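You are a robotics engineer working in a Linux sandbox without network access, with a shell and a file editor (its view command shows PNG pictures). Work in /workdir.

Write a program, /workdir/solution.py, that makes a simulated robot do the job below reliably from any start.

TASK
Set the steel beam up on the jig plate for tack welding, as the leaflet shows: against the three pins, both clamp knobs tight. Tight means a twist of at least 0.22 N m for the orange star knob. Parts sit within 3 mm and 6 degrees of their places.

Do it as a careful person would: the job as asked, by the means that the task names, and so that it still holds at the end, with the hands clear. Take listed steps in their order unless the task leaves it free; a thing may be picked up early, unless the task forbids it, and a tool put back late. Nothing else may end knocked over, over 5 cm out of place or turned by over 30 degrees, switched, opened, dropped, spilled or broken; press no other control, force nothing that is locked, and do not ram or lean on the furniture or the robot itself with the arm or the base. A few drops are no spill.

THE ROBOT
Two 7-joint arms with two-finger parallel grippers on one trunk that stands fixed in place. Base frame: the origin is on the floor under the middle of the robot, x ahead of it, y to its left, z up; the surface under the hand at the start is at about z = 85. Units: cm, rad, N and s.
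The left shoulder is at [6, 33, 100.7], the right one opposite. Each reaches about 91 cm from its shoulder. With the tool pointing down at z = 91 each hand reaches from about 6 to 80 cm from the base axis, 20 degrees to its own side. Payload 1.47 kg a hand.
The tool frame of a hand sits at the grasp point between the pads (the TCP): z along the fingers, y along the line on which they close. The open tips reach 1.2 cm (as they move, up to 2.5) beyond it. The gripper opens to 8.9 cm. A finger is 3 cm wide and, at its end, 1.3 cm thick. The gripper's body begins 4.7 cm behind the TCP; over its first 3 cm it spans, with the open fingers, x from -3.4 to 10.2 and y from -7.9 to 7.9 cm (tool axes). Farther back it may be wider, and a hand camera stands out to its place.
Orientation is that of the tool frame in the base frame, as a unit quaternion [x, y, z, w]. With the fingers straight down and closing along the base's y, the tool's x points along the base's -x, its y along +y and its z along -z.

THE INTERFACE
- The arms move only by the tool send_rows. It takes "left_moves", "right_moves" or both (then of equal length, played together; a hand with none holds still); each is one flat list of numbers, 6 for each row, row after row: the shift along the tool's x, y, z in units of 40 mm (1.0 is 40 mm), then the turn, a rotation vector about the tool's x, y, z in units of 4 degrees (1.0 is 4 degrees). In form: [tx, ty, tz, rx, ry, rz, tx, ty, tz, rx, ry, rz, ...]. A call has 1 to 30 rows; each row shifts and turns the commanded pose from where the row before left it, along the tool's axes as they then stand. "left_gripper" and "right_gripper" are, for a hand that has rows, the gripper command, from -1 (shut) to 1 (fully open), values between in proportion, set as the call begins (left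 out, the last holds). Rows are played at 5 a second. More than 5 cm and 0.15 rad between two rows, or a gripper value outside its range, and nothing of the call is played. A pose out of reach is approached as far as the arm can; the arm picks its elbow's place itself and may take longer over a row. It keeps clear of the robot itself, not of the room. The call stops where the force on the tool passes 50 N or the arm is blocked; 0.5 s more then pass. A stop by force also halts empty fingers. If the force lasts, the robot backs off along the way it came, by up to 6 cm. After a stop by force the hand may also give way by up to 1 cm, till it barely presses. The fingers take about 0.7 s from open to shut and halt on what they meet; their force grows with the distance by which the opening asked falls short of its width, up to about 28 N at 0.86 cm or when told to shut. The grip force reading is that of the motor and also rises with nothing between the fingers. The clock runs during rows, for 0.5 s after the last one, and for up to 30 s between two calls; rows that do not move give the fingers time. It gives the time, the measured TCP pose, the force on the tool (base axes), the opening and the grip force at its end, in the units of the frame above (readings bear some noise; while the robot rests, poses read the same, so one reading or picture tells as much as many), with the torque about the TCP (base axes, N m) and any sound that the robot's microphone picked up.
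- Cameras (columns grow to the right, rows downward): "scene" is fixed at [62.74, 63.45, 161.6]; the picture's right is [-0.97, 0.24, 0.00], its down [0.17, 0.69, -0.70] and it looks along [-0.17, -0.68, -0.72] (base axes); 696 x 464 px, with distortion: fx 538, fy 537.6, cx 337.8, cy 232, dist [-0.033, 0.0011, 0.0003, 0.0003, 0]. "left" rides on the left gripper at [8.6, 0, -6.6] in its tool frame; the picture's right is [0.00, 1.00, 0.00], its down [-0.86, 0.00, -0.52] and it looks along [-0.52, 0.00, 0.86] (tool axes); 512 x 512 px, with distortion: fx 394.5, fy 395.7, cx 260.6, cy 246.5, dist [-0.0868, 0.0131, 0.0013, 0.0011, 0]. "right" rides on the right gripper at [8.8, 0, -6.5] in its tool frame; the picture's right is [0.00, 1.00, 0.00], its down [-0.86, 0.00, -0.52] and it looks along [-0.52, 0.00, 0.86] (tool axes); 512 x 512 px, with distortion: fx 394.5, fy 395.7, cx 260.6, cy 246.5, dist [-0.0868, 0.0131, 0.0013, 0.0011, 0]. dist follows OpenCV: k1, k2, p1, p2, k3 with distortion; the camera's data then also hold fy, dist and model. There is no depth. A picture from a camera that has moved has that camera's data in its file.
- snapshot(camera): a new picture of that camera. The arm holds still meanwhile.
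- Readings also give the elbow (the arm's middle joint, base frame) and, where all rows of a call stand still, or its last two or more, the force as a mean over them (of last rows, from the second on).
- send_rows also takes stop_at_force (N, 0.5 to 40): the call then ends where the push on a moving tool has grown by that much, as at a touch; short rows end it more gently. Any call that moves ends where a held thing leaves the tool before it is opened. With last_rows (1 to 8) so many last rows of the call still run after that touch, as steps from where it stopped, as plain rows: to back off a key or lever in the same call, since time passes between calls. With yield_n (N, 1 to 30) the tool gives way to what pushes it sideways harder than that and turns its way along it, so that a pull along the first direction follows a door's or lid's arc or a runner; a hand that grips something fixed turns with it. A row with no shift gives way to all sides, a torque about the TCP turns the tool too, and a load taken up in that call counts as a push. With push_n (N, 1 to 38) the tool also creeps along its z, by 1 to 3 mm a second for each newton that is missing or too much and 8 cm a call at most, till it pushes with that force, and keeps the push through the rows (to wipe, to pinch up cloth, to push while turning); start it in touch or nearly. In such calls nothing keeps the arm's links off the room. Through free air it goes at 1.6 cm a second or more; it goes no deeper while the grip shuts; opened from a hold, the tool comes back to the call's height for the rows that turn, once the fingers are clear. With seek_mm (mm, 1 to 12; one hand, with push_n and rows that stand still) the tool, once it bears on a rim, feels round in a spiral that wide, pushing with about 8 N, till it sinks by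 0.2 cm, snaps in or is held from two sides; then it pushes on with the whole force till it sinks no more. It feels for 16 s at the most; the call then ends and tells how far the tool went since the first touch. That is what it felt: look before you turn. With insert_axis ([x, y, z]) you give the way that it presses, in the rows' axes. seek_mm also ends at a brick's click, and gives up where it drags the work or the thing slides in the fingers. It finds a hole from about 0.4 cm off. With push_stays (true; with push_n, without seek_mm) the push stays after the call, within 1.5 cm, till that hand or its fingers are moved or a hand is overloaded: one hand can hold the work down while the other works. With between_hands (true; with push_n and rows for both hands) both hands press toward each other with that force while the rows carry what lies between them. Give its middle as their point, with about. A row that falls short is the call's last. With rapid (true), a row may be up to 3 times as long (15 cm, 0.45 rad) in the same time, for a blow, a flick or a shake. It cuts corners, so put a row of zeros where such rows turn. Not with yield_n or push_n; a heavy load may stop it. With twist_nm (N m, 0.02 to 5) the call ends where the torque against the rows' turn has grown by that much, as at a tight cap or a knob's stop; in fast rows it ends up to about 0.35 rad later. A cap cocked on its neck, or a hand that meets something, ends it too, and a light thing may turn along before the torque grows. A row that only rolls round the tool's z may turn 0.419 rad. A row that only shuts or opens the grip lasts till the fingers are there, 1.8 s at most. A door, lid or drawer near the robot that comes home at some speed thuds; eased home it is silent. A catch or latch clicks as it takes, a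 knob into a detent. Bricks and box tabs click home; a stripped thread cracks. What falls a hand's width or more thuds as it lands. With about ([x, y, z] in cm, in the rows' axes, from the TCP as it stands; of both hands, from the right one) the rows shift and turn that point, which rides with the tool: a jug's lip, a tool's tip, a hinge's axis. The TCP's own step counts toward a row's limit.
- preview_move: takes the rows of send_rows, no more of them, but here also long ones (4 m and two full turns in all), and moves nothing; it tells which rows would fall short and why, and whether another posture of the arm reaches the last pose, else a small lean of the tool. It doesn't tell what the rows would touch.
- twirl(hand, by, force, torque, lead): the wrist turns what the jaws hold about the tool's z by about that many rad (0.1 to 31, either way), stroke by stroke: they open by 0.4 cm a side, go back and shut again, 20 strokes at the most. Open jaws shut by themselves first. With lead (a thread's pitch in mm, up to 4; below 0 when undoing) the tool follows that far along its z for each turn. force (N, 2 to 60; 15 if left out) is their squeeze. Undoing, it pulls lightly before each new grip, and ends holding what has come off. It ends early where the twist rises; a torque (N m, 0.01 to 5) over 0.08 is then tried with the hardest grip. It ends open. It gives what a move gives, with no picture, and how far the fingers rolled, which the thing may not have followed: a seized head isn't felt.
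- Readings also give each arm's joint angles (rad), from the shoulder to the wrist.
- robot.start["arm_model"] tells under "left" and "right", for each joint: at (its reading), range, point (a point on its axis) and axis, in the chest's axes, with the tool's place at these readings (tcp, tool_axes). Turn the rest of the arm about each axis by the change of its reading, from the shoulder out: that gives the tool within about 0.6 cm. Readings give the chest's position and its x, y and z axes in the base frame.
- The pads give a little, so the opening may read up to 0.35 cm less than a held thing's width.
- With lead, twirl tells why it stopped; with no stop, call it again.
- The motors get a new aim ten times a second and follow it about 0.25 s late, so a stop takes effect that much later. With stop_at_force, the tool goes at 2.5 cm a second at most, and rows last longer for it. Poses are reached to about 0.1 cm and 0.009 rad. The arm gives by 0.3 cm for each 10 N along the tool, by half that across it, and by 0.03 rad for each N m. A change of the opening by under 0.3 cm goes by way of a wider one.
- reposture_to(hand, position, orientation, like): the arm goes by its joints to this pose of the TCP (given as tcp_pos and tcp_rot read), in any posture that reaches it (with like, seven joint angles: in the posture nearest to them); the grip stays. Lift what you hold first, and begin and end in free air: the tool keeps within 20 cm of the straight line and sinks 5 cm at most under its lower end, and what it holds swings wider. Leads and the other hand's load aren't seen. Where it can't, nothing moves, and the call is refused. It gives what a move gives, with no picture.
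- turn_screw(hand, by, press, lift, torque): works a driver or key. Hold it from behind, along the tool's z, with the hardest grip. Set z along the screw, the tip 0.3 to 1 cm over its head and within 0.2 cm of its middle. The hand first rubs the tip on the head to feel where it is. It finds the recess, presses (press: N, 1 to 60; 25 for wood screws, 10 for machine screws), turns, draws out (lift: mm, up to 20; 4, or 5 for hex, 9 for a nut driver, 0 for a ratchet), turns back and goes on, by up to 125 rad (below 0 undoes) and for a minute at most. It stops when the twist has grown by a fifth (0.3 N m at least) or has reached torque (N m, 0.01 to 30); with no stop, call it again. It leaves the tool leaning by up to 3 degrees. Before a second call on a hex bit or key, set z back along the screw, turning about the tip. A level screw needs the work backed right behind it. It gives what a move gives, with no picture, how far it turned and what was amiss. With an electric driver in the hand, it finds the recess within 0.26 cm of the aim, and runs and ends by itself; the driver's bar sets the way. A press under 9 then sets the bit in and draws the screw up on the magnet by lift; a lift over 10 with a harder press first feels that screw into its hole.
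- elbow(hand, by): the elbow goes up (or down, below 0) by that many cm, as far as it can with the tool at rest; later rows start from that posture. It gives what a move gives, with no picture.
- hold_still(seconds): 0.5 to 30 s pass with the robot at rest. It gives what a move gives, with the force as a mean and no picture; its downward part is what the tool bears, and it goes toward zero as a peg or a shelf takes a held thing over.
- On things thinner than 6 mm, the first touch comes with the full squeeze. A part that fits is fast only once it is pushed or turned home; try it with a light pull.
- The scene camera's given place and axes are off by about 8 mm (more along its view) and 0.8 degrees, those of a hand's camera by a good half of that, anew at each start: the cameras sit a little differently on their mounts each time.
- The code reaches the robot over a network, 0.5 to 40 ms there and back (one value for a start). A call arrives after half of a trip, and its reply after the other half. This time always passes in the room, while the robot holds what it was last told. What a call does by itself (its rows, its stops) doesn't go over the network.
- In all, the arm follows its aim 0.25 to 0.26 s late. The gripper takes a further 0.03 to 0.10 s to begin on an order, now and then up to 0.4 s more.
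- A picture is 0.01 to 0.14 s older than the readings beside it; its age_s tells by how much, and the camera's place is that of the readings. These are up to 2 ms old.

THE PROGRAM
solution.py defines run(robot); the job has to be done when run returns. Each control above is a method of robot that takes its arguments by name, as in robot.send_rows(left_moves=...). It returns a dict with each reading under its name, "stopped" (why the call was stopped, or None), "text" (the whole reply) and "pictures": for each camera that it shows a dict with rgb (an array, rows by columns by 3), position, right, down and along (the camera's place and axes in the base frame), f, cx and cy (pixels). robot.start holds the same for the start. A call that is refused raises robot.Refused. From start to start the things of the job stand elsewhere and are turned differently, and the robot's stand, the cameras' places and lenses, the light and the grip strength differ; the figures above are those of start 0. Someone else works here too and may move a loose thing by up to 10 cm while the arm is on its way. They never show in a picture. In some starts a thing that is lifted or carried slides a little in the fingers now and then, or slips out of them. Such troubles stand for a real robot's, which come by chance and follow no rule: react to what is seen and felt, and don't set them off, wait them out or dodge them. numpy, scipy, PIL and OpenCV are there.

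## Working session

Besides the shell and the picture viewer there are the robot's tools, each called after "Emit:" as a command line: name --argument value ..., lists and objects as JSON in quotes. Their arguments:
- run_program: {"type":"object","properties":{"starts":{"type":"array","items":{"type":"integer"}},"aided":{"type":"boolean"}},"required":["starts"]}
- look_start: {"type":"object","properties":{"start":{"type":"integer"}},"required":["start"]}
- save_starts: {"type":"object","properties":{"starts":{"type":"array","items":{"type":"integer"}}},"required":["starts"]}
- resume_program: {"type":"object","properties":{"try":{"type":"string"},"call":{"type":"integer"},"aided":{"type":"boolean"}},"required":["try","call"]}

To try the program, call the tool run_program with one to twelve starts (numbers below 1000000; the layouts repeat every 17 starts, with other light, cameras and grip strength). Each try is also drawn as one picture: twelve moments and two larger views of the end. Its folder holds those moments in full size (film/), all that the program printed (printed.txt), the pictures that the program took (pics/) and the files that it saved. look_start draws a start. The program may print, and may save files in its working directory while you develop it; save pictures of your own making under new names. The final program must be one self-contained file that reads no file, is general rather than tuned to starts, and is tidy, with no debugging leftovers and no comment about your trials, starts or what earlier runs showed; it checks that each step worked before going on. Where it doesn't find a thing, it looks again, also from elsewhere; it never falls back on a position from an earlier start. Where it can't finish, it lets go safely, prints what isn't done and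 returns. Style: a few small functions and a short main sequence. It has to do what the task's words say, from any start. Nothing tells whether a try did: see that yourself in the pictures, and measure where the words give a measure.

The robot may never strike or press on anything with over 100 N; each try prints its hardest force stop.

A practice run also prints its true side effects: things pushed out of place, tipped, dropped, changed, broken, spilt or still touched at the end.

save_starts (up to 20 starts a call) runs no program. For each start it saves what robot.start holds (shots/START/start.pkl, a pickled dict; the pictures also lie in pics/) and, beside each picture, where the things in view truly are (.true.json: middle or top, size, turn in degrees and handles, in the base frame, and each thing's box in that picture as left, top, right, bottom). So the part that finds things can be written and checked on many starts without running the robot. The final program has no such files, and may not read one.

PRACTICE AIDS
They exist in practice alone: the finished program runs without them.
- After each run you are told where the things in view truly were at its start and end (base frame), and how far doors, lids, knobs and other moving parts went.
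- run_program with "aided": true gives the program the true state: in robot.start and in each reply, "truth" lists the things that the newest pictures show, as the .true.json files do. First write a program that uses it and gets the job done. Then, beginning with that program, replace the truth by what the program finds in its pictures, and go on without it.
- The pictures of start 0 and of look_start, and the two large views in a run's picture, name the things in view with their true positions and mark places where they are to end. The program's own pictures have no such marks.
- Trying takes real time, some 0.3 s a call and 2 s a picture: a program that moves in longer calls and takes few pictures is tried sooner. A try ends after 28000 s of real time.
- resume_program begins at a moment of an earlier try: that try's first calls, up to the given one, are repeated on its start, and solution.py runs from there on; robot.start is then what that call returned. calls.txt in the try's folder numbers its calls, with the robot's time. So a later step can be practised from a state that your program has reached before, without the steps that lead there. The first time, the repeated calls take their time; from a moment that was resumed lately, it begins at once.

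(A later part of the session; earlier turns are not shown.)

```bash
cd /workdir/dev; cat src/e_*.py
```

```text
# ---------------------------------------------------------------- what stands where on the bench

HOLDERS = {
    PIN: [shift(x, -11.5) for x in (-13, -7.4, -1.8)],
    POST: [shift(x, -6) for x in (-13, -7.4)],
    WIDE: [shift(-6, 10.5, 0.9)],
    WEB: [shift(-6, 3.7, -1)],
    NARROW: [shift(-6, -1.2, 0.9)],
    GUSSET: [shift(x, 10, -1.6) for x in (7.5, 12.5)],
    STRAP: [shift(x, -0.5, 1.4) for x in (7.5, 12.5)],
    KNOB: [shift(x, -11.2) for x in (5.4, 12.2)],
}
BENCH_HEIGHT = 85
SURE = 0.47


class Bench:
    """The two arms and all that they know of the things before them."""

    def __init__(self, robot):
        self.robot = robot
        self.arms = self.left, self.right = Arm(robot, "left"), Arm(robot, "right")
        self.plate = self.board = None
        self.parts, self.scenery = [], []
        self.dice, self.failures = np.random.default_rng(0), 0

    @property
    def things(self):
        return [t for t in (self.plate, self.board, *self.parts) if t]

    def fitted(self, *shapes):
        return [p for p in self.parts if p.step and p.shape in shapes]

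    def loose(self):
        return [p for p in self.parts if not p.step]

    def missing(self):
        return [s for s, holders in HOLDERS.items() if sum(p.shape is s for p in self.parts) < len(holders)]

    def relief(self, spared=None, more=()):
        return Relief(t for t in (*self.things, *self.scenery, *more) if t is not spared)

    def score(self, things, views):
        return agreement(things, views, self.things)

    def cross(self, arm, goal, opening=None):
        """Moves the hand toward a pose, over the things in the way."""
        relief = self.relief(arm.load, [other.hand for other in self.arms if other is not arm])
        cloud = np.vstack([arm.hand.shape.cloud, hand_shape(round(opening or arm.opening, 1)).cloud]
                          + ([carry(inv(arm.hold.tool), arm.load.shape.cloud)] if arm.load else []))
        step, room = (2.0, 4.0 if arm.hold.rough else 1.2) if arm.load else (4.0, 1.2)
        poses = [arm.pose] + arm.way(arm.pose, goal, step)
        for _ in range(2):
            lift = np.array([relief.depths(carry(p, cloud), 1.2).max() + room for p in poses]).clip(0)
            apart = abs(np.subtract.outer(*[np.arange(len(poses))] * 2))
            lift = (lift - 0.6 * step * (apart - 1).clip(0)).max(1)
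            poses = [arm.within_reach(raised(p, z)) for p, z in zip(poses, lift)]
        goal = arm.within_reach(goal)
        ends = [arm.way(a, b, step) if norm(a - b) > 0.3 else [b] for a, b in ((arm.pose, poses[0]), (poses[-1], goal))]
        note('travel', len(poses), max(p[2, 3] for p in poses))  #dbg
        if arm.play([arm.within_reach(p) for p in ends[0] + poses[1:] + ends[1]], opening):
            raise Trouble(f"the {arm.side} hand met something on its way")

    def travel(self, arm, goal, opening=None):
        """Takes the hand to a pose, by way of a better posture if the shoulder winds toward its end."""
        self.cross(arm, goal, opening)
        if abs(arm.joints[0]) > 2.2:
            near = arm.shoulder + 47 * unit((goal[:3, 3] - arm.shoulder) * [1, 1, 0]) + 13 * UP
            self.cross(arm, arm.join(np.r_[near, 0, 0, arm.easy_roll]))
            arm.face_forward()
            self.cross(arm, goal)
        if norm((arm.pose - arm.within_reach(goal))[:3, 3]) > 1.5:
            raise Trouble(f"the {arm.side} hand did not get where it was going")

    def park(self, arm):
        """Draws a hand back, high over its own side of the bench."""
        self.travel(arm, arm.join(np.r_[arm.shoulder + [20, 14 * arm.outward, 14], 0, 0, arm.easy_roll]))

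    def views_of(self, target, distance, rolls=None):
        """Pictures of a point from the left hand, one for each roll, the nearest roll first."""
        arm, views = self.left, []
        for roll in sorted(rolls or [arm.easy_roll], reverse=bool(arm.easy_roll > 180)):
            tool = arm.viewpoint(target, distance, roll)
            lift = self.relief().depths(carry(tool, hand_shape(8.9).cloud), 1.2).max() + 1.5
            self.travel(arm, raised(tool, max(lift, 0)), 8.9)
            views.append(arm.look())
        return views


def sighting(bench, shape, view, centre, half):
    """The likeliest pose of the plate or the board in a square of the bench, with its score."""
    known = [bench.plate] if shape is BOARD else []
    field = EdgeField([view], centre, half, [centre[2]], max(0.25, half / 160), known, Relief(known))
    return field.search(shape)[0]


def sightings(bench, shape, level):
    """Where a big thing seems to be in the first pictures, the likeliest first; then in new views."""
    ahead, pictures = np.array([60, 5, level]), bench.robot.start["pictures"].values()
    for _, pose in sorted((sighting(bench, shape, View(p), ahead, 56) for p in pictures), key=lambda found: -found[0]):
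        yield pose
    for x, y in ((60, 20), (50, -10), (55, 40)):
        yield sighting(bench, shape, bench.views_of(np.array([x, y, level]), 45)[0], ahead, 56)[1]


def find_big(bench, shape, level, distance):
    """Finds the plate or the board, and gives it with close views of it from three sides."""
    for pose in sightings(bench, shape, level):
        if not 25 < norm(pose[:2, 3] - bench.left.shoulder[:2]) < 85:
            continue
        first, *others = (80, 180, 280)[::1 if bench.left.roll(bench.left.pose) < 200 else -1]
        close = bench.views_of(pose[:3, 3], distance, [first])
        thing = Thing(shape, sighting(bench, shape, close[0], pose[:3, 3], 34)[1])
        align([thing], close, [], np.array([1, 1, 0.5, 0.02, 0.02, 0.1]), reaches=(6, 4, 3, 2))
        note('find_big', shape.name, thing.pose[:3, 3], heading(thing.pose), agreement([thing], close, []))  #dbg
        if agreement([thing], close, []) > SURE:
            thing.pose = shift(*thing.pose[:2, 3], level) @ turn(z=heading(thing.pose))
            return thing, close + bench.views_of(thing.pose[:3, 3], distance, others)
    raise Trouble(f"the {shape.name} is not to be seen")


def calibrate(bench, views):
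    """Fits the plate's place and the way the camera sits on the hand to views of the plate's rings."""
    for capture in (24, 8, 0):
        align([bench.plate], views, bench.things, RESTING, mount_spread=MOUNT, capture=capture)
    note('calibrate', bench.plate.pose[:3, 3], heading(bench.plate.pose), views[0].mount[:3, 3], 100 * rotvec(views[0].mount), [bench.score([bench.plate], [v]) for v in views])  #dbg
    if min(bench.score([bench.plate], [view]) for view in views) < 0.6:
        raise Trouble("the views of the jig plate do not agree")


def feel_plate(bench):
    """Touches the plate's face, to know its height."""
    arm = bench.left
    spots = carry(bench.plate.pose, [(0, -5, 0), (0, 0, 0), (0, 5, 0), (-7.5, 5, 0), (7.5, 5, 0)])
    spot = min(spots, key=lambda p: norm(p - arm.shoulder))
    tool = arm.within_reach(arm.join(np.r_[spot + 5 * UP, 0, 0, arm.easy_roll]))
    bench.travel(arm, raised(tool, 3), 0)
    arm.go(raised(tool, -0.5), 2)
    touched = arm.slide(-4 * UP, 0.25, stop_at_force=3)
    height = arm.hand.corners[:, 2].min()
    note('feel', height, arm.force, arm.split(arm.pose))  #dbg
    arm.slide(5 * UP)
    if not touched or abs(height - bench.plate.pose[2, 3]) > 1.5:
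        raise Trouble("the jig plate is not to be felt")
    bench.plate.pose[2, 3] = height


def line_beside(board, field, distances, span):
    """The nearest long straight edge on the bench that runs along the board, as its y in the board's frame."""
    layer = field.along(np.rint(3 * board[:3, 0]).astype(int).tolist())[0].astype(np.float32)
    places = carry(board, grid(span, distances, [0]))[:, :2].reshape(len(span), -1, 2)
    score = sample(layer, (places - field.corner[:2]) / field.cell).mean(0)
    note('line', distances[score.argmax()], score.max(), distances[np.argmax(score > 0.6 * score.max())])  #dbg
    return distances[np.argmax(score > 0.6 * score.max())] if score.max() > 12 else distances[0]


def find_scenery(bench, views):
    """The bench top up to its near edge, and the leaflet, which leans back behind the board."""
    board = raised(bench.board.pose, -BOARD_THICKNESS)
    if board[:2, 1] @ board[:2, 3] < 0:
        board = board @ turn(z=180)
    field = EdgeField(views, (bench.board.centre + bench.plate.centre) / 2, 45, [board[2, 3]], 0.2)
    beside = np.linspace(0, carry(inv(board), bench.plate.centre)[0], 60)
    near = line_beside(board, field, -np.arange(17, 35, 0.1), beside)
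    far = line_beside(board, field, np.arange(16, 30, 0.1), beside)
    top = grid((-70, 70), (near, 60), (-4, 0))
    leaflet = np.vstack([rectangle((-50, 50), (far + 0.4 * z, far + 20), z) for z in (0, 28)])
    bench.scenery = [Thing(slab_shape("bench top", top), board), Thing(slab_shape("leaflet", leaflet), board)]


def in_holders(bench, board, views):
    """The parts that seem to sit in the holders of a board at this pose, with their scores."""
    found, others = [], [bench.plate, Thing(BOARD, board)]
    for shape, holder in ((shape, holder) for shape in bench.missing() for holder in HOLDERS[shape]):
        part = Thing(shape, board @ holder)
        align([part], views, others, RESTING)
        found.append((agreement([part], views, others), part))
    return found


def is_new(bench, part):
    return all(gap(part, p) > -0.3 and norm(part.centre - p.centre) > 1 for p in bench.parts)


def adopt_from_holders(bench, views):
    for score, part in in_holders(bench, bench.board.pose, views):
        if score > SURE and part.shape in bench.missing() and is_new(bench, part):
            note('found', part.shape.name, carry(inv(bench.board.pose), part.pose[:3, 3]), heading(inv(bench.board.pose) @ part.pose), score)  #dbg
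            bench.parts.append(part)


def can_lie_so(bench, part):
    """Whether a part bears on something, and is no deeper in anything than a hole could take it."""
    others = [t for t in (*bench.things, *bench.scenery) if t is not part]
    depths = -depth_outside(part.cloud, np.concatenate([t.solids for t in others]))
    shank = -min(carry(HOLDERS[part.shape][0], part.shape.corners)[:, 2].min(), 0)
    return -1.0 < depths.max() < 0.45 + shank and np.mean(depths > 0.3) < 0.42


def candidates(bench, shape, views, centre, half):
    """Where a part, lying or standing, fits the unexplained edges round a point; the likeliest first."""
    known = bench.things + [Thing(WHOLE_PLATE, bench.plate.pose), Thing(WHOLE_BOARD, bench.board.pose)]
    cell, level = 0.3 if shape.radius < 4 else 0.4, bench.board.pose[2, 3] - BOARD_THICKNESS
    field = EdgeField(views, centre, half + shape.radius, level + np.arange(0.1, 11, cell), cell, known, bench.relief())
    found = []
    for _, pose in field.search(shape, all_tilts(shape), 30):
        part = Thing(shape, pose)
        align([part], views, bench.things, LOOSE, reaches=(6, 4, 3, 2, 2))
        if can_lie_so(bench, part):
            found.append((bench.score([part], views), part))
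    note('candidates', shape.name, [(s, p.centre) for s, p in sorted(found, key=lambda f: -f[0])[:2]])  #dbg
    return sorted(found, key=lambda f: -f[0])


def settle(bench, part):
    """Takes the small errors of a fit out: of a part that stands upright, or that lies on something."""
    pose = part.pose
    if not part.shape.folds:
        pose = pose @ turn(z=np.degrees(np.arctan2(pose[2, 1], pose[2, 0])))
    if np.radians(angle(pose[:3, 2], UP)) * part.shape.radius < 0.18:
        pose = about(part.centre, turn(*np.degrees(np.cross(pose[:3, 2], UP)))) @ pose
    sunk = bench.relief(part).depths(carry(pose, part.shape.cloud)).max()
    part.pose = raised(pose, sunk) if abs(sunk) < 0.2 else pose


def examine(bench, part, sure=0.54):
    """Looks at a loose part from two sides and fits its pose; tells whether it is there."""
    views = bench.views_of(part.centre, 17 + part.shape.radius, (110, 250))
    for capture in (12, 0):
        align([part], views, bench.things, LOOSE, capture=capture)
    score = bench.score([part], views)
    settle(bench, part)
    note('examine', part.shape.name, part.centre, 'tilt', angle(part.pose[:3, 2], UP), score, can_lie_so(bench, part))  #dbg
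    show(views[-1], bench.things)  #dbg
    return score > sure and can_lie_so(bench, part)


def adopt_from_anywhere(bench, views, centre, half, sure=0.54):
    """Examines the likeliest places of the missing parts round a point."""
    for shape in bench.missing():
        refuted = []
        for score, part in candidates(bench, shape, views, centre, half):
            if score < sure - 0.07 or shape not in bench.missing() or len(refuted) == 3:
                break
            if is_new(bench, part) and all(mismatch(shape, part.pose, pose) > 1 for pose in refuted):
                bench.parts.append(part)
                pose = part.pose
                if not examine(bench, part, sure):
                    bench.parts.remove(part)
                    refuted.append(pose)


def search_bench(bench, near):
    """Looks for the missing parts round a point, then square by square before the leaflet; and once more, less strictly."""
    top = bench.scenery[0].pose
    first = carry(top, carry(inv(top), near).clip((-38, -14, 1), (12, 14, 1)))
    squares = sorted(carry(top, grid((-38, -16, 6), (-9, 9), [1])), key=lambda c: norm(c - near))
    for sure, rolls in ((0.54, (60, 140, 220, 300)), (0.45, (50, 110, 180, 250, 310))):
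        for centre in [first] + squares:
            if bench.missing():
                adopt_from_anywhere(bench, bench.views_of(centre, 30, rolls), centre, 16, sure)
    if bench.missing():
        raise Trouble("not to be seen: " + ", ".join(shape.name for shape in bench.missing()))


def survey(bench):
    """Finds the plate, the board and the parts."""
    bench.plate, bench.board, bench.parts, bench.left.mount[:] = None, None, [], np.eye(4)
    bench.park(bench.right)
    bench.plate, of_plate = find_big(bench, PLATE, BENCH_HEIGHT + PLATE_THICKNESS, 27)
    calibrate(bench, of_plate)
    feel_plate(bench)
    of_plate += bench.views_of(bench.plate.pose[:3, 3], 42)
    calibrate(bench, of_plate)
    bench.board, of_board = find_big(bench, BOARD, bench.plate.pose[2, 3] - PLATE_THICKNESS + BOARD_THICKNESS, 37)
    align([bench.board], of_board, [], RESTING, capture=6)
    bench.board.pose = max(bench.board.pose @ BOARD.symmetries,
                           key=lambda pose: sum(score for score, _ in in_holders(bench, pose, of_board)))
    find_scenery(bench, of_plate + of_board)
    adopt_from_holders(bench, of_board)
    adopt_from_anywhere(bench, of_board, bench.board.centre, 20)
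    search_bench(bench, carry(bench.scenery[1].pose, (-24, 8, 0)))


def follow(bench, group, views, spread, capture):
    """Fits the place of things that go together to some views, unless that fits badly; tells whether it fits."""
    before = [thing.pose for thing in group]
    align(group, views, bench.things, spread, capture=capture)
    score = bench.score(group, views)
    note('follow', group[0].shape.name, group[0].pose[:3, 3] - before[0][:3, 3], heading(inv(before[0]) @ group[0].pose), score)  #dbg
    if score < SURE:
        for thing, pose in zip(group, before):
            thing.pose = pose
    return score >= SURE


def relocate(bench, base, riders, distance):
    """Finds the plate or the board anew, with the parts on it, and gives the views of it."""
    start, offsets = base.pose, [inv(base.pose) @ rider.pose for rider in riders]
    for farther in (0, 12):
        views = bench.views_of(start[:3, 3], distance + farther, (110, 250))
        field = EdgeField(views, start[:3, 3], 34, [start[2, 3]], 0.25)
        for _, pose in [(1, start)] + field.search(base.shape, count=6):
            base.pose = min(pose @ BOARD.symmetries, key=lambda p: angle(p[:3, 0], start[:3, 0]))
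            align([base], views, [], RESTING, reaches=(6, 4, 3, 2, 2))
            for rider, offset in zip(riders, offsets):
                rider.pose = base.pose @ offset
            note('relocate', base.shape.name, base.pose[:3, 3], heading(base.pose), bench.score([base], views))  #dbg
            if bench.score([base], views) > 0.6:
                return views
    for thing, offset in zip([base, *riders], [np.eye(4), *offsets]):
        thing.pose = start @ offset
    raise Trouble(f"the {base.shape.name} is not to be seen")


def relocate_jig(bench):
    """Finds the plate and the beam on it anew, and forgets the parts of the beam that no longer stand there."""
    views = relocate(bench, bench.plate, bench.fitted(*HOLDERS), 27)
    beam = bench.fitted(WIDE, WEB, GUSSET)
    if beam and not bench.fitted(KNOB):
        if not follow(bench, beam, views, RESTING, 24):
            follow(bench, bench.fitted(WIDE), views, RESTING, 24)
        note('beam', [bench.score([part], views) for part in beam])  #dbg
        for part in bench.fitted(WEB, GUSSET):
            if bench.score([part], views) < 0.3 or not bench.fitted(WEB):
                bench.parts.remove(part)


def relocate_board(bench):
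    """Finds the board anew, forgets the parts that have gone from it, and looks into its empty holders."""
    riders = [p for p in bench.loose() if abs(carry(inv(bench.board.pose), p.centre)[:2]).max() < 16]
    views = relocate(bench, bench.board, riders, 37)
    for part in riders:
        if not follow(bench, [part], views, RESTING, 0):
            bench.parts.remove(part)
    adopt_from_holders(bench, views)
```

```bash
cd /workdir/dev; cat src/f_*.py src/g_*.py
```

```text
# ---------------------------------------------------------------- how to get a part into the hand

PLAY = 1.2  # how much wider than a part the fingers open


@dataclass
class Hold:
    """The width between the pads and the pose of the tool in the part's frame."""
    width: float
    tool: np.ndarray
    cost: float = 0.0
    final: bool = False  # whether the part can be set into the jig like this


@dataclass
class Handling:
    """How a kind of part is held, laid down and set in."""
    width: float
    yaws: tuple
    pinches: list  # from above, each as a cost, a point between the pads and the fingertips' least height
    pitches: tuple
    others: list  # from any side, each as a width, the axis along which the fingers close and a point
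    rests: list  # the tilts in which it lies still
    entry: float  # how far above its seat it first meets something
    over: float = 0.0  # from how far above its seat it must come straight down
    short: float = 0.0  # how far above its seat the fingers must let go
    sways: tuple = (0,)  # how far it can lean in its holder


def pinches_along(axis, width, xs=(0,), ys=(0,), zs=(0,)):
    return [(width, axis, point) for point in grid(xs, ys, zs)]


PITCHES = (0, 7, 14, 20, 26, 32, -7, -14, -20)
UPRIGHT = np.eye(4)
HANDLING = {
    PIN: Handling(2.46, (0,), [(0, 0, 0, 1.8, 0.6)], PITCHES,
                  pinches_along("y", 2.46, zs=[1.5]) + pinches_along("z", 4.4, ys=(-0.5, 0.5), zs=[0.8]),
                  [UPRIGHT, turn(y=90)], entry=1.4),
    POST: Handling(2.3, (0,), [(0, 0, 0, 1.2, 0.3), (1, 0, 0, 1.4, 0.9)], PITCHES,
                   pinches_along("y", 2.3, zs=[1.0]) + pinches_along("z", 4.15, ys=(-0.5, 0.5), zs=[0.68]),
                   [UPRIGHT, turn(y=90)], entry=1.4),
    WIDE: Handling(5.6, (0,), [(abs(x), x, 0, 0.3, 0.06) for x in (0, -1.5, 1.5)], (0,),
                   pinches_along("y", 5.6, (-3, 0, 3), zs=[0.3]) + pinches_along("z", 0.6, (-3, 0, 3), [1.5], [0.3]),
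                   [UPRIGHT], entry=0.3),
    WEB: Handling(0.6, (0,), [(abs(x), x, 0, 3.5, 1.8) for x in (0, -1.5, 1.5)], (0, 14, -14),
                  pinches_along("z", 5.45, (-2.85, 2.85), zs=[2.22]) + pinches_along("z", 4.95, zs=[2.47])
                  + pinches_along("y", 0.6, (-3, 0, 3), zs=(1.2, 3.3)),
                  [turn(x=90), turn(x=-90)], entry=0.5, sways=(0, 5, -5, 9, -9, 12, -12)),
    GUSSET: Handling(0.6, (90,), [(0, 0, 0, 3.9, 3.3)], PITCHES,
                     pinches_along("y", 5.4, zs=[0.5]) + pinches_along("z", 4.4, zs=[2.2])
                     + pinches_along("x", 0.6, zs=[3.3]) + pinches_along("x", 0.6, ys=(-1.4, 1.4), zs=[1.2]),
                     [turn(y=90), turn(y=-90)], entry=2.3, over=5.8, short=1.35),
    STRAP: Handling(2.16, (90, -90), [(0, 0, -0.9, 0.5, -0.5), (1, 0, -0.9, 0.5, 0.1), (1.5, 0, 0.6, 0.5, -0.5)], PITCHES,
                    pinches_along("x", 2.16, ys=(-4.8, -0.9), zs=[0.5]) + pinches_along("z", 1.0, ys=(-4.8, -0.9), zs=[0.5]),
                    [turn(x=8.3), turn(x=180), turn(y=90), turn(y=-90)], entry=1.6),
    KNOB: Handling(3.35, (0,), [(0, 0, 0, 2.0, 0.7)], (0, 4, -4, 7, -7),
                   pinches_along("y", 3.35, zs=[1.9]) + pinches_along("x", 3.45, zs=[1.9]),
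                   [UPRIGHT, turn(x=53)], entry=0.7),
    NARROW: Handling(2.78, (0,), [(abs(x), x, 0, 0.3, -0.5) for x in (0, -1.5, 1.5)] + [(1, 0, 0, 0.3, 0.06)], (0, 7, -7),
                     pinches_along("y", 2.78, (-4, 0, 4), zs=[0.3]) + pinches_along("z", 0.6, (-4, 0, 4), zs=[0.3]),
                     [UPRIGHT], entry=0.5),
}


@functools.cache
def holds_for(shape):
    """All the ways in which the hand can hold a kind of part."""
    handling, holds = HANDLING[shape], []
    for (cost, *point, low), yaw, pitch in itertools.product(handling.pinches, handling.yaws, handling.pitches):
        a = np.radians(pitch)
        depth = (point[2] - low - 1.55 * abs(np.sin(a))) / np.cos(a) - tip_depth(handling.width)
        holds.append(Hold(handling.width, shift(*point) @ turn(z=yaw) @ DOWN @ turn(y=pitch) @ shift(z=depth), cost, True))
    closing = {"x": turn(z=90), "y": UPRIGHT, "z": turn(x=90)}
    for (width, axis, point), pitch, side, (cost, past) in itertools.product(
            handling.others, range(0, 360, 10), (0, 180), ((1, 0.9), (1.5, 0.24), (3, -0.12))):
        tool = shift(*point) @ closing[axis] @ turn(y=pitch) @ turn(z=side) @ shift(z=past - tip_depth(width))
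        repeated = not shape.folds and axis == "z" and pitch
        if not repeated and depth_outside(carry(inv(tool), shape.cloud), open_hand(width).solids).min() > 0.3:
            holds.append(Hold(width, tool, cost + 0.2 * norm(point - shape.centre), shape in (PIN, POST) and axis == "y"))
    return holds


@functools.cache
def open_hand(width):
    """The hand, opened for a part of some width, and as far forward as its fingers come when they shut."""
    return Thing(hand_shape(width + PLAY), shift(z=tip_depth(width) - tip_depth(width + PLAY)))


def stances(arm, relief, shape, pose, holds, rise):
    """What it costs an arm to hold a part at a pose and to lift it, for each way round and each hold."""
    tools = pose @ shape.symmetries[:, None] @ np.array([hold.tool for hold in holds])
    lean, roll = np.degrees(np.arccos(-tools[..., 2, 2].clip(-1, 1))), arm.roll(tools)
    spare = np.minimum(arm.spare_reach(tools), arm.spare_reach(raised(tools, rise)))
    costs = (lean / 20 + 4 * abs(tools[..., 2, 1]) + 0.5 * (2 - spare).clip(0) + (abs(roll - 180) - 130).clip(0) / 30
             + abs(roll - arm.roll(arm.pose)) / 400 + [hold.cost for hold in holds])
    costs[(lean > 65) | (abs(tools[..., 2, 1]) > 0.6) | (spare < 0.4) | (abs(roll - 180) > 169 - lean / 2)] = np.inf
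    widths = np.array([hold.width for hold in holds])
    for width in set(widths):
        hand = open_hand(width)
        for points, margin, penalty in ((hand.corners, 0, np.inf), (hand.cloud, 0, np.inf), (hand.cloud, 0.6, 1.5)):
            tried = (costs < np.inf) & (widths == width)
            costs[tried] += np.where(relief.depths(carry(tools[tried], points), margin).max(1) > 0, penalty, 0)
    return costs


def best_way_round(arm, relief, shape, pose, hold, rise):
    """The pose, turned as the shape's symmetry allows, at which the arm has the hold best; with its cost."""
    costs = stances(arm, relief, shape, pose, [hold], rise)[:, 0]
    return costs.min(), pose @ shape.symmetries[costs.argmin()]


def free_spots(bench, relief, shape, rests, count):
    """Poses in which a part can lie on the board with room round it; a small part keeps off the holders' holes."""
    board, spots = bench.board.pose, []
    holes = Relief(Thing(s, board @ holder) for s in (PIN, POST, WEB, GUSSET) for holder in HOLDERS[s] if shape.radius < 4)
    for _ in range(100 * count):
        pose = shift(*bench.dice.uniform(-14, 14, 2)) @ turn(z=15 * bench.dice.integers(24)) @ rests[len(spots) % len(rests)]
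        corners = carry(pose, shape.corners)
        pose = board @ raised(pose, -corners[:, 2].min())
        if (abs(corners[:, :2]) < (17, 15.5) - 2 * np.sign(8 - shape.radius).clip(0)).all():
            cloud = carry(pose, shape.cloud)
            if max(relief.depths(cloud, 0.8).max(), holes.depths(cloud).max()) < 0.05:
                spots.append(pose)
        if len(spots) == count:
            break
    return spots


@dataclass
class Handover:
    """The left hand's hold, and the poses of the part at which it can take it from the right, the best first."""
    hold: Hold
    poses: np.ndarray


@functools.cache
def poses_in_the_air():
    poses = np.tile(np.eye(4), (4000, 1, 1))
    poses[:, :3, :3] = Rotation.random(len(poses), 0).as_matrix()
    return poses


def meetings(bench, shape, holds):
    """Poses of a part over the board at which the two hands can have these holds on it, with the least cost."""
    poses = shift(*carry(bench.board.pose, (-2, -4, 19))) @ poses_in_the_air() @ shift(*-shape.centre)
    costs = 0
    for arm, hold in zip(bench.arms, holds):
        tools = poses @ hold.tool
        awry = np.degrees(np.arccos(tools[:, :3, 2] @ unit(np.array([0.3, -0.6 * arm.outward, -0.75]))))
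        swing = abs(arm.roll(tools) - 180)
        costs = costs + (awry / 40) ** 2 + (swing / 120) ** 2 + 100 * ((awry > 65) | (swing > 130) | (arm.spare_reach(tools) < 2))
    order = np.argsort(costs)[:6]
    return costs[order[0]], poses[order]


def best_handover(bench, shape, giving, takings):
    """The cheapest handover from a hold of the right hand to one of some holds of the left, with its cost."""
    best, giver = (np.inf, None), open_hand(giving.width)
    for (cost, hold), symmetry in itertools.product(takings, shape.symmetries):
        taking, taker = Hold(hold.width, symmetry @ hold.tool), open_hand(hold.width)
        if cost < best[0] and angle(taking.tool[:3, 2], giving.tool[:3, 2]) > 60:
            room = gap(Thing(giver.shape, giving.tool @ giver.pose), Thing(taker.shape, taking.tool @ taker.pose))
            if room > 0.4:
                effort, poses = meetings(bench, shape, (taking, giving))
                if effort < 100:
                    best = min(best, (cost + effort + 2 * max(0, 1.2 - room), Handover(taking, poses)), key=lambda b: b[0])
    return best


def plan_move(bench, part, seat):
    """The first move on the cheapest way to a hold of the left hand in which a part can be set on its seat.

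    Gives the arm, its hold, the part's pose as it is taken, and what follows: nothing, a handover, or a spot to lay it on.
    """
    shape, handling, holds, relief = part.shape, HANDLING[part.shape], holds_for(part.shape), bench.relief(part)
    doubt = bench.failures * bench.dice.random((2, len(holds)))

    def table(poses, rise):
        return np.array([[stances(a, relief, shape, p, holds, rise).min(0) for a in bench.arms] for p in poses]) + doubt

    sways = handling.sways if part.pose[2, 2] > 0.999 else (0,)
    starts = [part.pose @ about((0, 0, 0.2), turn(x=sway)) for sway in sways]
    now = table(starts, 1.7) + np.abs(sways)[:, None, None] / 6
    onward = table([raised(seat, handling.short)], handling.entry - handling.short + 0.3)[0]
    onward[1] = onward[0, [not hold.final for hold in holds]] = np.inf
    then = np.full(onward.shape, None)
    if (now + onward).min() == np.inf:
        spots = free_spots(bench, relief, shape, handling.rests, 100)
        there = table(spots, 1) if spots else now[:1] + np.inf
        if shape.folds in (1, 2):
            takings = sorted(((c + 6, h) for c, h in zip(onward[0], holds) if c < np.inf), key=lambda t: t[0])[:10]
            for i in np.flatnonzero(np.minimum(now.min(0), there.min(0))[1] < 7):
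                onward[1, i], then[1, i] = best_handover(bench, shape, holds[i], takings)
        for _ in range(3):
            via = there + (there + onward).min((1, 2), keepdims=True) + 3
            for i, j in np.argwhere(via.min(0) < onward):
                onward[i, j], then[i, j] = via[:, i, j].min(), spots[via[:, i, j].argmin()]
    start, i, j = np.unravel_index((now + onward).argmin(), now.shape)
    if (now + onward).min() == np.inf:
        raise Trouble(f"there is no way to get hold of the {shape.name}")
    taken = best_way_round(bench.arms[i], relief, shape, starts[start], holds[j], 1.7)[1]
    note('plan', shape.name, bench.arms[i].side, (now + onward).min(), 'width', holds[j].width, 'final' * holds[j].final, bench.arms[i].split(taken @ holds[j].tool), type(then[i, j]).__name__)  #dbg
    return bench.arms[i], holds[j], taken, then[i, j]
# ---------------------------------------------------------------- taking, passing on and laying down

IN_HAND = np.array([0.3, 0.03, 0.3, 0.003, 0.05, 0.005])


def clear_of(part, tool, width, height):
    """The pose, drawn upward along the pads till the fingertips are that high above a part."""
    way = unit(UP - tool[2, 1] * tool[:3, 1])
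    tips = carry(tool, open_hand(width).corners)[:, 2].min()
    return moved(tool, way * (part.corners[:, 2].max() + height - tips) / way[2])


def close_on(arm, part, hold, tool):
    """Moves the open fingers over a part and shuts them."""
    touched = arm.go(tool, 0.6, stop_at_force=8)
    if touched and norm((arm.pose - tool)[:3, 3]) > 0.4:
        raise Trouble(f"the fingers met something beside the {part.shape.name}")
    for _ in range(2):
        if not touched and norm((arm.pose - tool)[:3, 3]) > 0.12:
            arm.play([tool])
    off = inv(tool) @ arm.pose
    arm.set_opening(0)
    note('gripped', off[:3, 3], arm.opening, arm.force, bool(touched))  #dbg
    if abs(arm.opening - hold.width) > 0.4:
        raise Trouble(f"the fingers did not close on the {part.shape.name}")
    arm.load, arm.hold = part, Hold(hold.width, hold.tool @ shift(off[0, 3], 0, off[2, 3]))


def grasp(bench, arm, part, hold, taken):
    """Grips a part; the left hand takes a last look at it first."""
    tool = inv(part.pose) @ taken @ hold.tool
    bench.travel(arm, clear_of(part, part.pose @ tool, hold.width, 3), hold.width + PLAY)
    if arm is bench.left:
        view, before = arm.look(), part.centre
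        found = follow(bench, [part], [view], RESTING * 0.1, 0) or follow(bench, [part], [view], RESTING, 20)
        note('take', part.shape.name, part.centre - before, bench.score([part], [view]))  #dbg
        show(view, bench.things)  #dbg
        if not found:
            raise Trouble(f"the {part.shape.name} is not where it was")
        if norm(part.centre - before) > 0.2:
            arm.go(clear_of(part, part.pose @ tool, hold.width, 1.5), 2)
    close_on(arm, part, hold, part.pose @ tool)


def take(bench, arm, part, hold, taken):
    """Grips a part and draws it out of its holder, or up from where it lies."""
    grasp(bench, arm, part, hold, taken)
    if arm.slide(2 * (taken[:3, 2] if taken[2, 2] > 0.95 else UP), 0.5, stop_at_force=25):
        raise Trouble(f"the {part.shape.name} does not come free")


def let_go(arm):
    """Opens the fingers and lifts them off the part."""
    part, arm.load = arm.load, None
    arm.set_opening(arm.hold.width + PLAY)
    arm.go(clear_of(part, arm.pose, arm.hold.width, 1.5), 1.5)


def check_load(bench, arm, view):
    """Measures how the part sits in the fingers, in case it has slid."""
    part, pads = arm.load, arm.pose @ shift(z=1.5)
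    others = [t for t in bench.things if t is not part]

    def fitted(x=0, z=0, pitch=0):
        seen = Thing(part.shape, pads @ shift(x, 0, z) @ turn(y=pitch) @ inv(pads) @ part.pose)
        align([seen], [view], others, IN_HAND, frame=pads, capture=6)
        return agreement([seen], [view], others) - 0.1 * bool(x or z or pitch), seen

    score, seen = fitted()
    if score < 0.55:
        score, seen = max((fitted(*slip) for slip in grid((-0.5, 0, 0.5), (0, 0.5, 1), (-16, -8, 0, 8, 16))), key=lambda f: f[0])
    change = norm(view.project(seen.corners) - view.project(part.corners), axis=1)[view.shows(part.corners)].mean()
    note('load', (inv(arm.pose) @ (seen.pose - part.pose))[:3, 3], np.degrees(rotvec(inv(arm.pose) @ seen.pose @ arm.hold.tool)), 'px', change, bench.score([part], [view]), score)  #dbg
    show(view, bench.things)  #dbg
    if change > 4 and score > 0.35:
        part.pose, arm.hold = seen.pose, Hold(arm.hold.width, inv(seen.pose) @ arm.pose)


def lower(arm, pose, beyond=0.5):
    """Lowers the load till it bears on something; tells how far above a pose that is."""
    stopped = arm.slide((pose[2, 3] - arm.load.pose[2, 3] - beyond) * UP, 0.2, stop_at_force=7)
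    note('lower', arm.load.pose[:3, 3] - pose[:3, 3], arm.force, bool(stopped))  #dbg
    return arm.load.pose[2, 3] - pose[2, 3]


def lay_down(bench, arm, spot):
    """Lays the load on a spot, gently."""
    part = arm.load
    spot = best_way_round(arm, bench.relief(part), part.shape, spot, arm.hold, 1)[1]
    note('lay down', carry(inv(bench.board.pose), spot[:3, 3]), arm.split(spot @ arm.hold.tool))  #dbg
    bench.travel(arm, raised(spot, 2) @ arm.hold.tool)
    if arm is bench.left:
        check_load(bench, arm, arm.look())
    arm.go(raised(spot, 1) @ arm.hold.tool, 1)
    lower(arm, spot, 1.0)
    let_go(arm)
    part.pose = shift(*(part.pose - spot)[:2, 3]) @ spot


def put_away(bench, arm):
    """Lays the load anywhere on the board, as flat as the hold allows."""
    shape, relief = arm.load.shape, bench.relief(arm.load)
    for rests in (HANDLING[shape].rests, [shift(*-arm.load.pose[:3, 3]) @ arm.load.pose]):
        spots = free_spots(bench, relief, shape, rests, 60)
        costs = [best_way_round(arm, relief, shape, spot, arm.hold, 1)[0] for spot in spots]
        if min(costs, default=np.inf) < np.inf:
            return lay_down(bench, arm, spots[np.argmin(costs)])
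    arm.slide(-15 * UP, 0.5, stop_at_force=7)
    return let_go(arm)


def can_get_to(arm, goal):
    """Asks the robot whether the arm can make its way to a pose."""
    poses = arm.way(arm.pose, goal, 4)
    rows = rows_through(arm.pose, poses)
    reply = arm.robot.preview_move(**{arm.side + "_moves": np.ravel(rows[:30]).tolist()})
    note('preview', arm.side, len(rows), reply["text"][:300])  #dbg
    return True


def hand_over(bench, handover):
    """The right hand holds its load out over the board, and the left takes it."""
    left, right = bench.arms
    part, hold = right.load, handover.hold
    bench.travel(right, handover.poses[0] @ right.hold.tool)
    note('handover', right.split(right.pose), left.split(part.pose @ hold.tool))  #dbg
    bench.travel(left, part.pose @ hold.tool @ shift(z=-9), hold.width + PLAY)
    show(left.look(), bench.things)  #dbg
    left.go(part.pose @ hold.tool @ shift(z=-5), 2)
    close_on(left, part, hold, part.pose @ hold.tool)
    right.load = None
    right.set_opening(right.hold.width + PLAY)
    right.go(right.pose @ shift(z=-12), 2)
    bench.park(right)


def fetch(bench, part, seat):
    """Gets a part into the left hand, held so that it can be set on its seat."""
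    for _ in range(5):
        arm, hold, taken, then = plan_move(bench, part, seat)
        if arm is bench.right:
            bench.park(bench.left)
        take(bench, arm, part, hold, taken)
        if then is None:
            return
        if isinstance(then, Handover):
            return hand_over(bench, then)
        lay_down(bench, arm, then)
        if arm is bench.right:
            bench.park(arm)
        if not examine(bench, part):
            break
    raise Trouble(f"the {part.shape.name} does not lie as it should")
```

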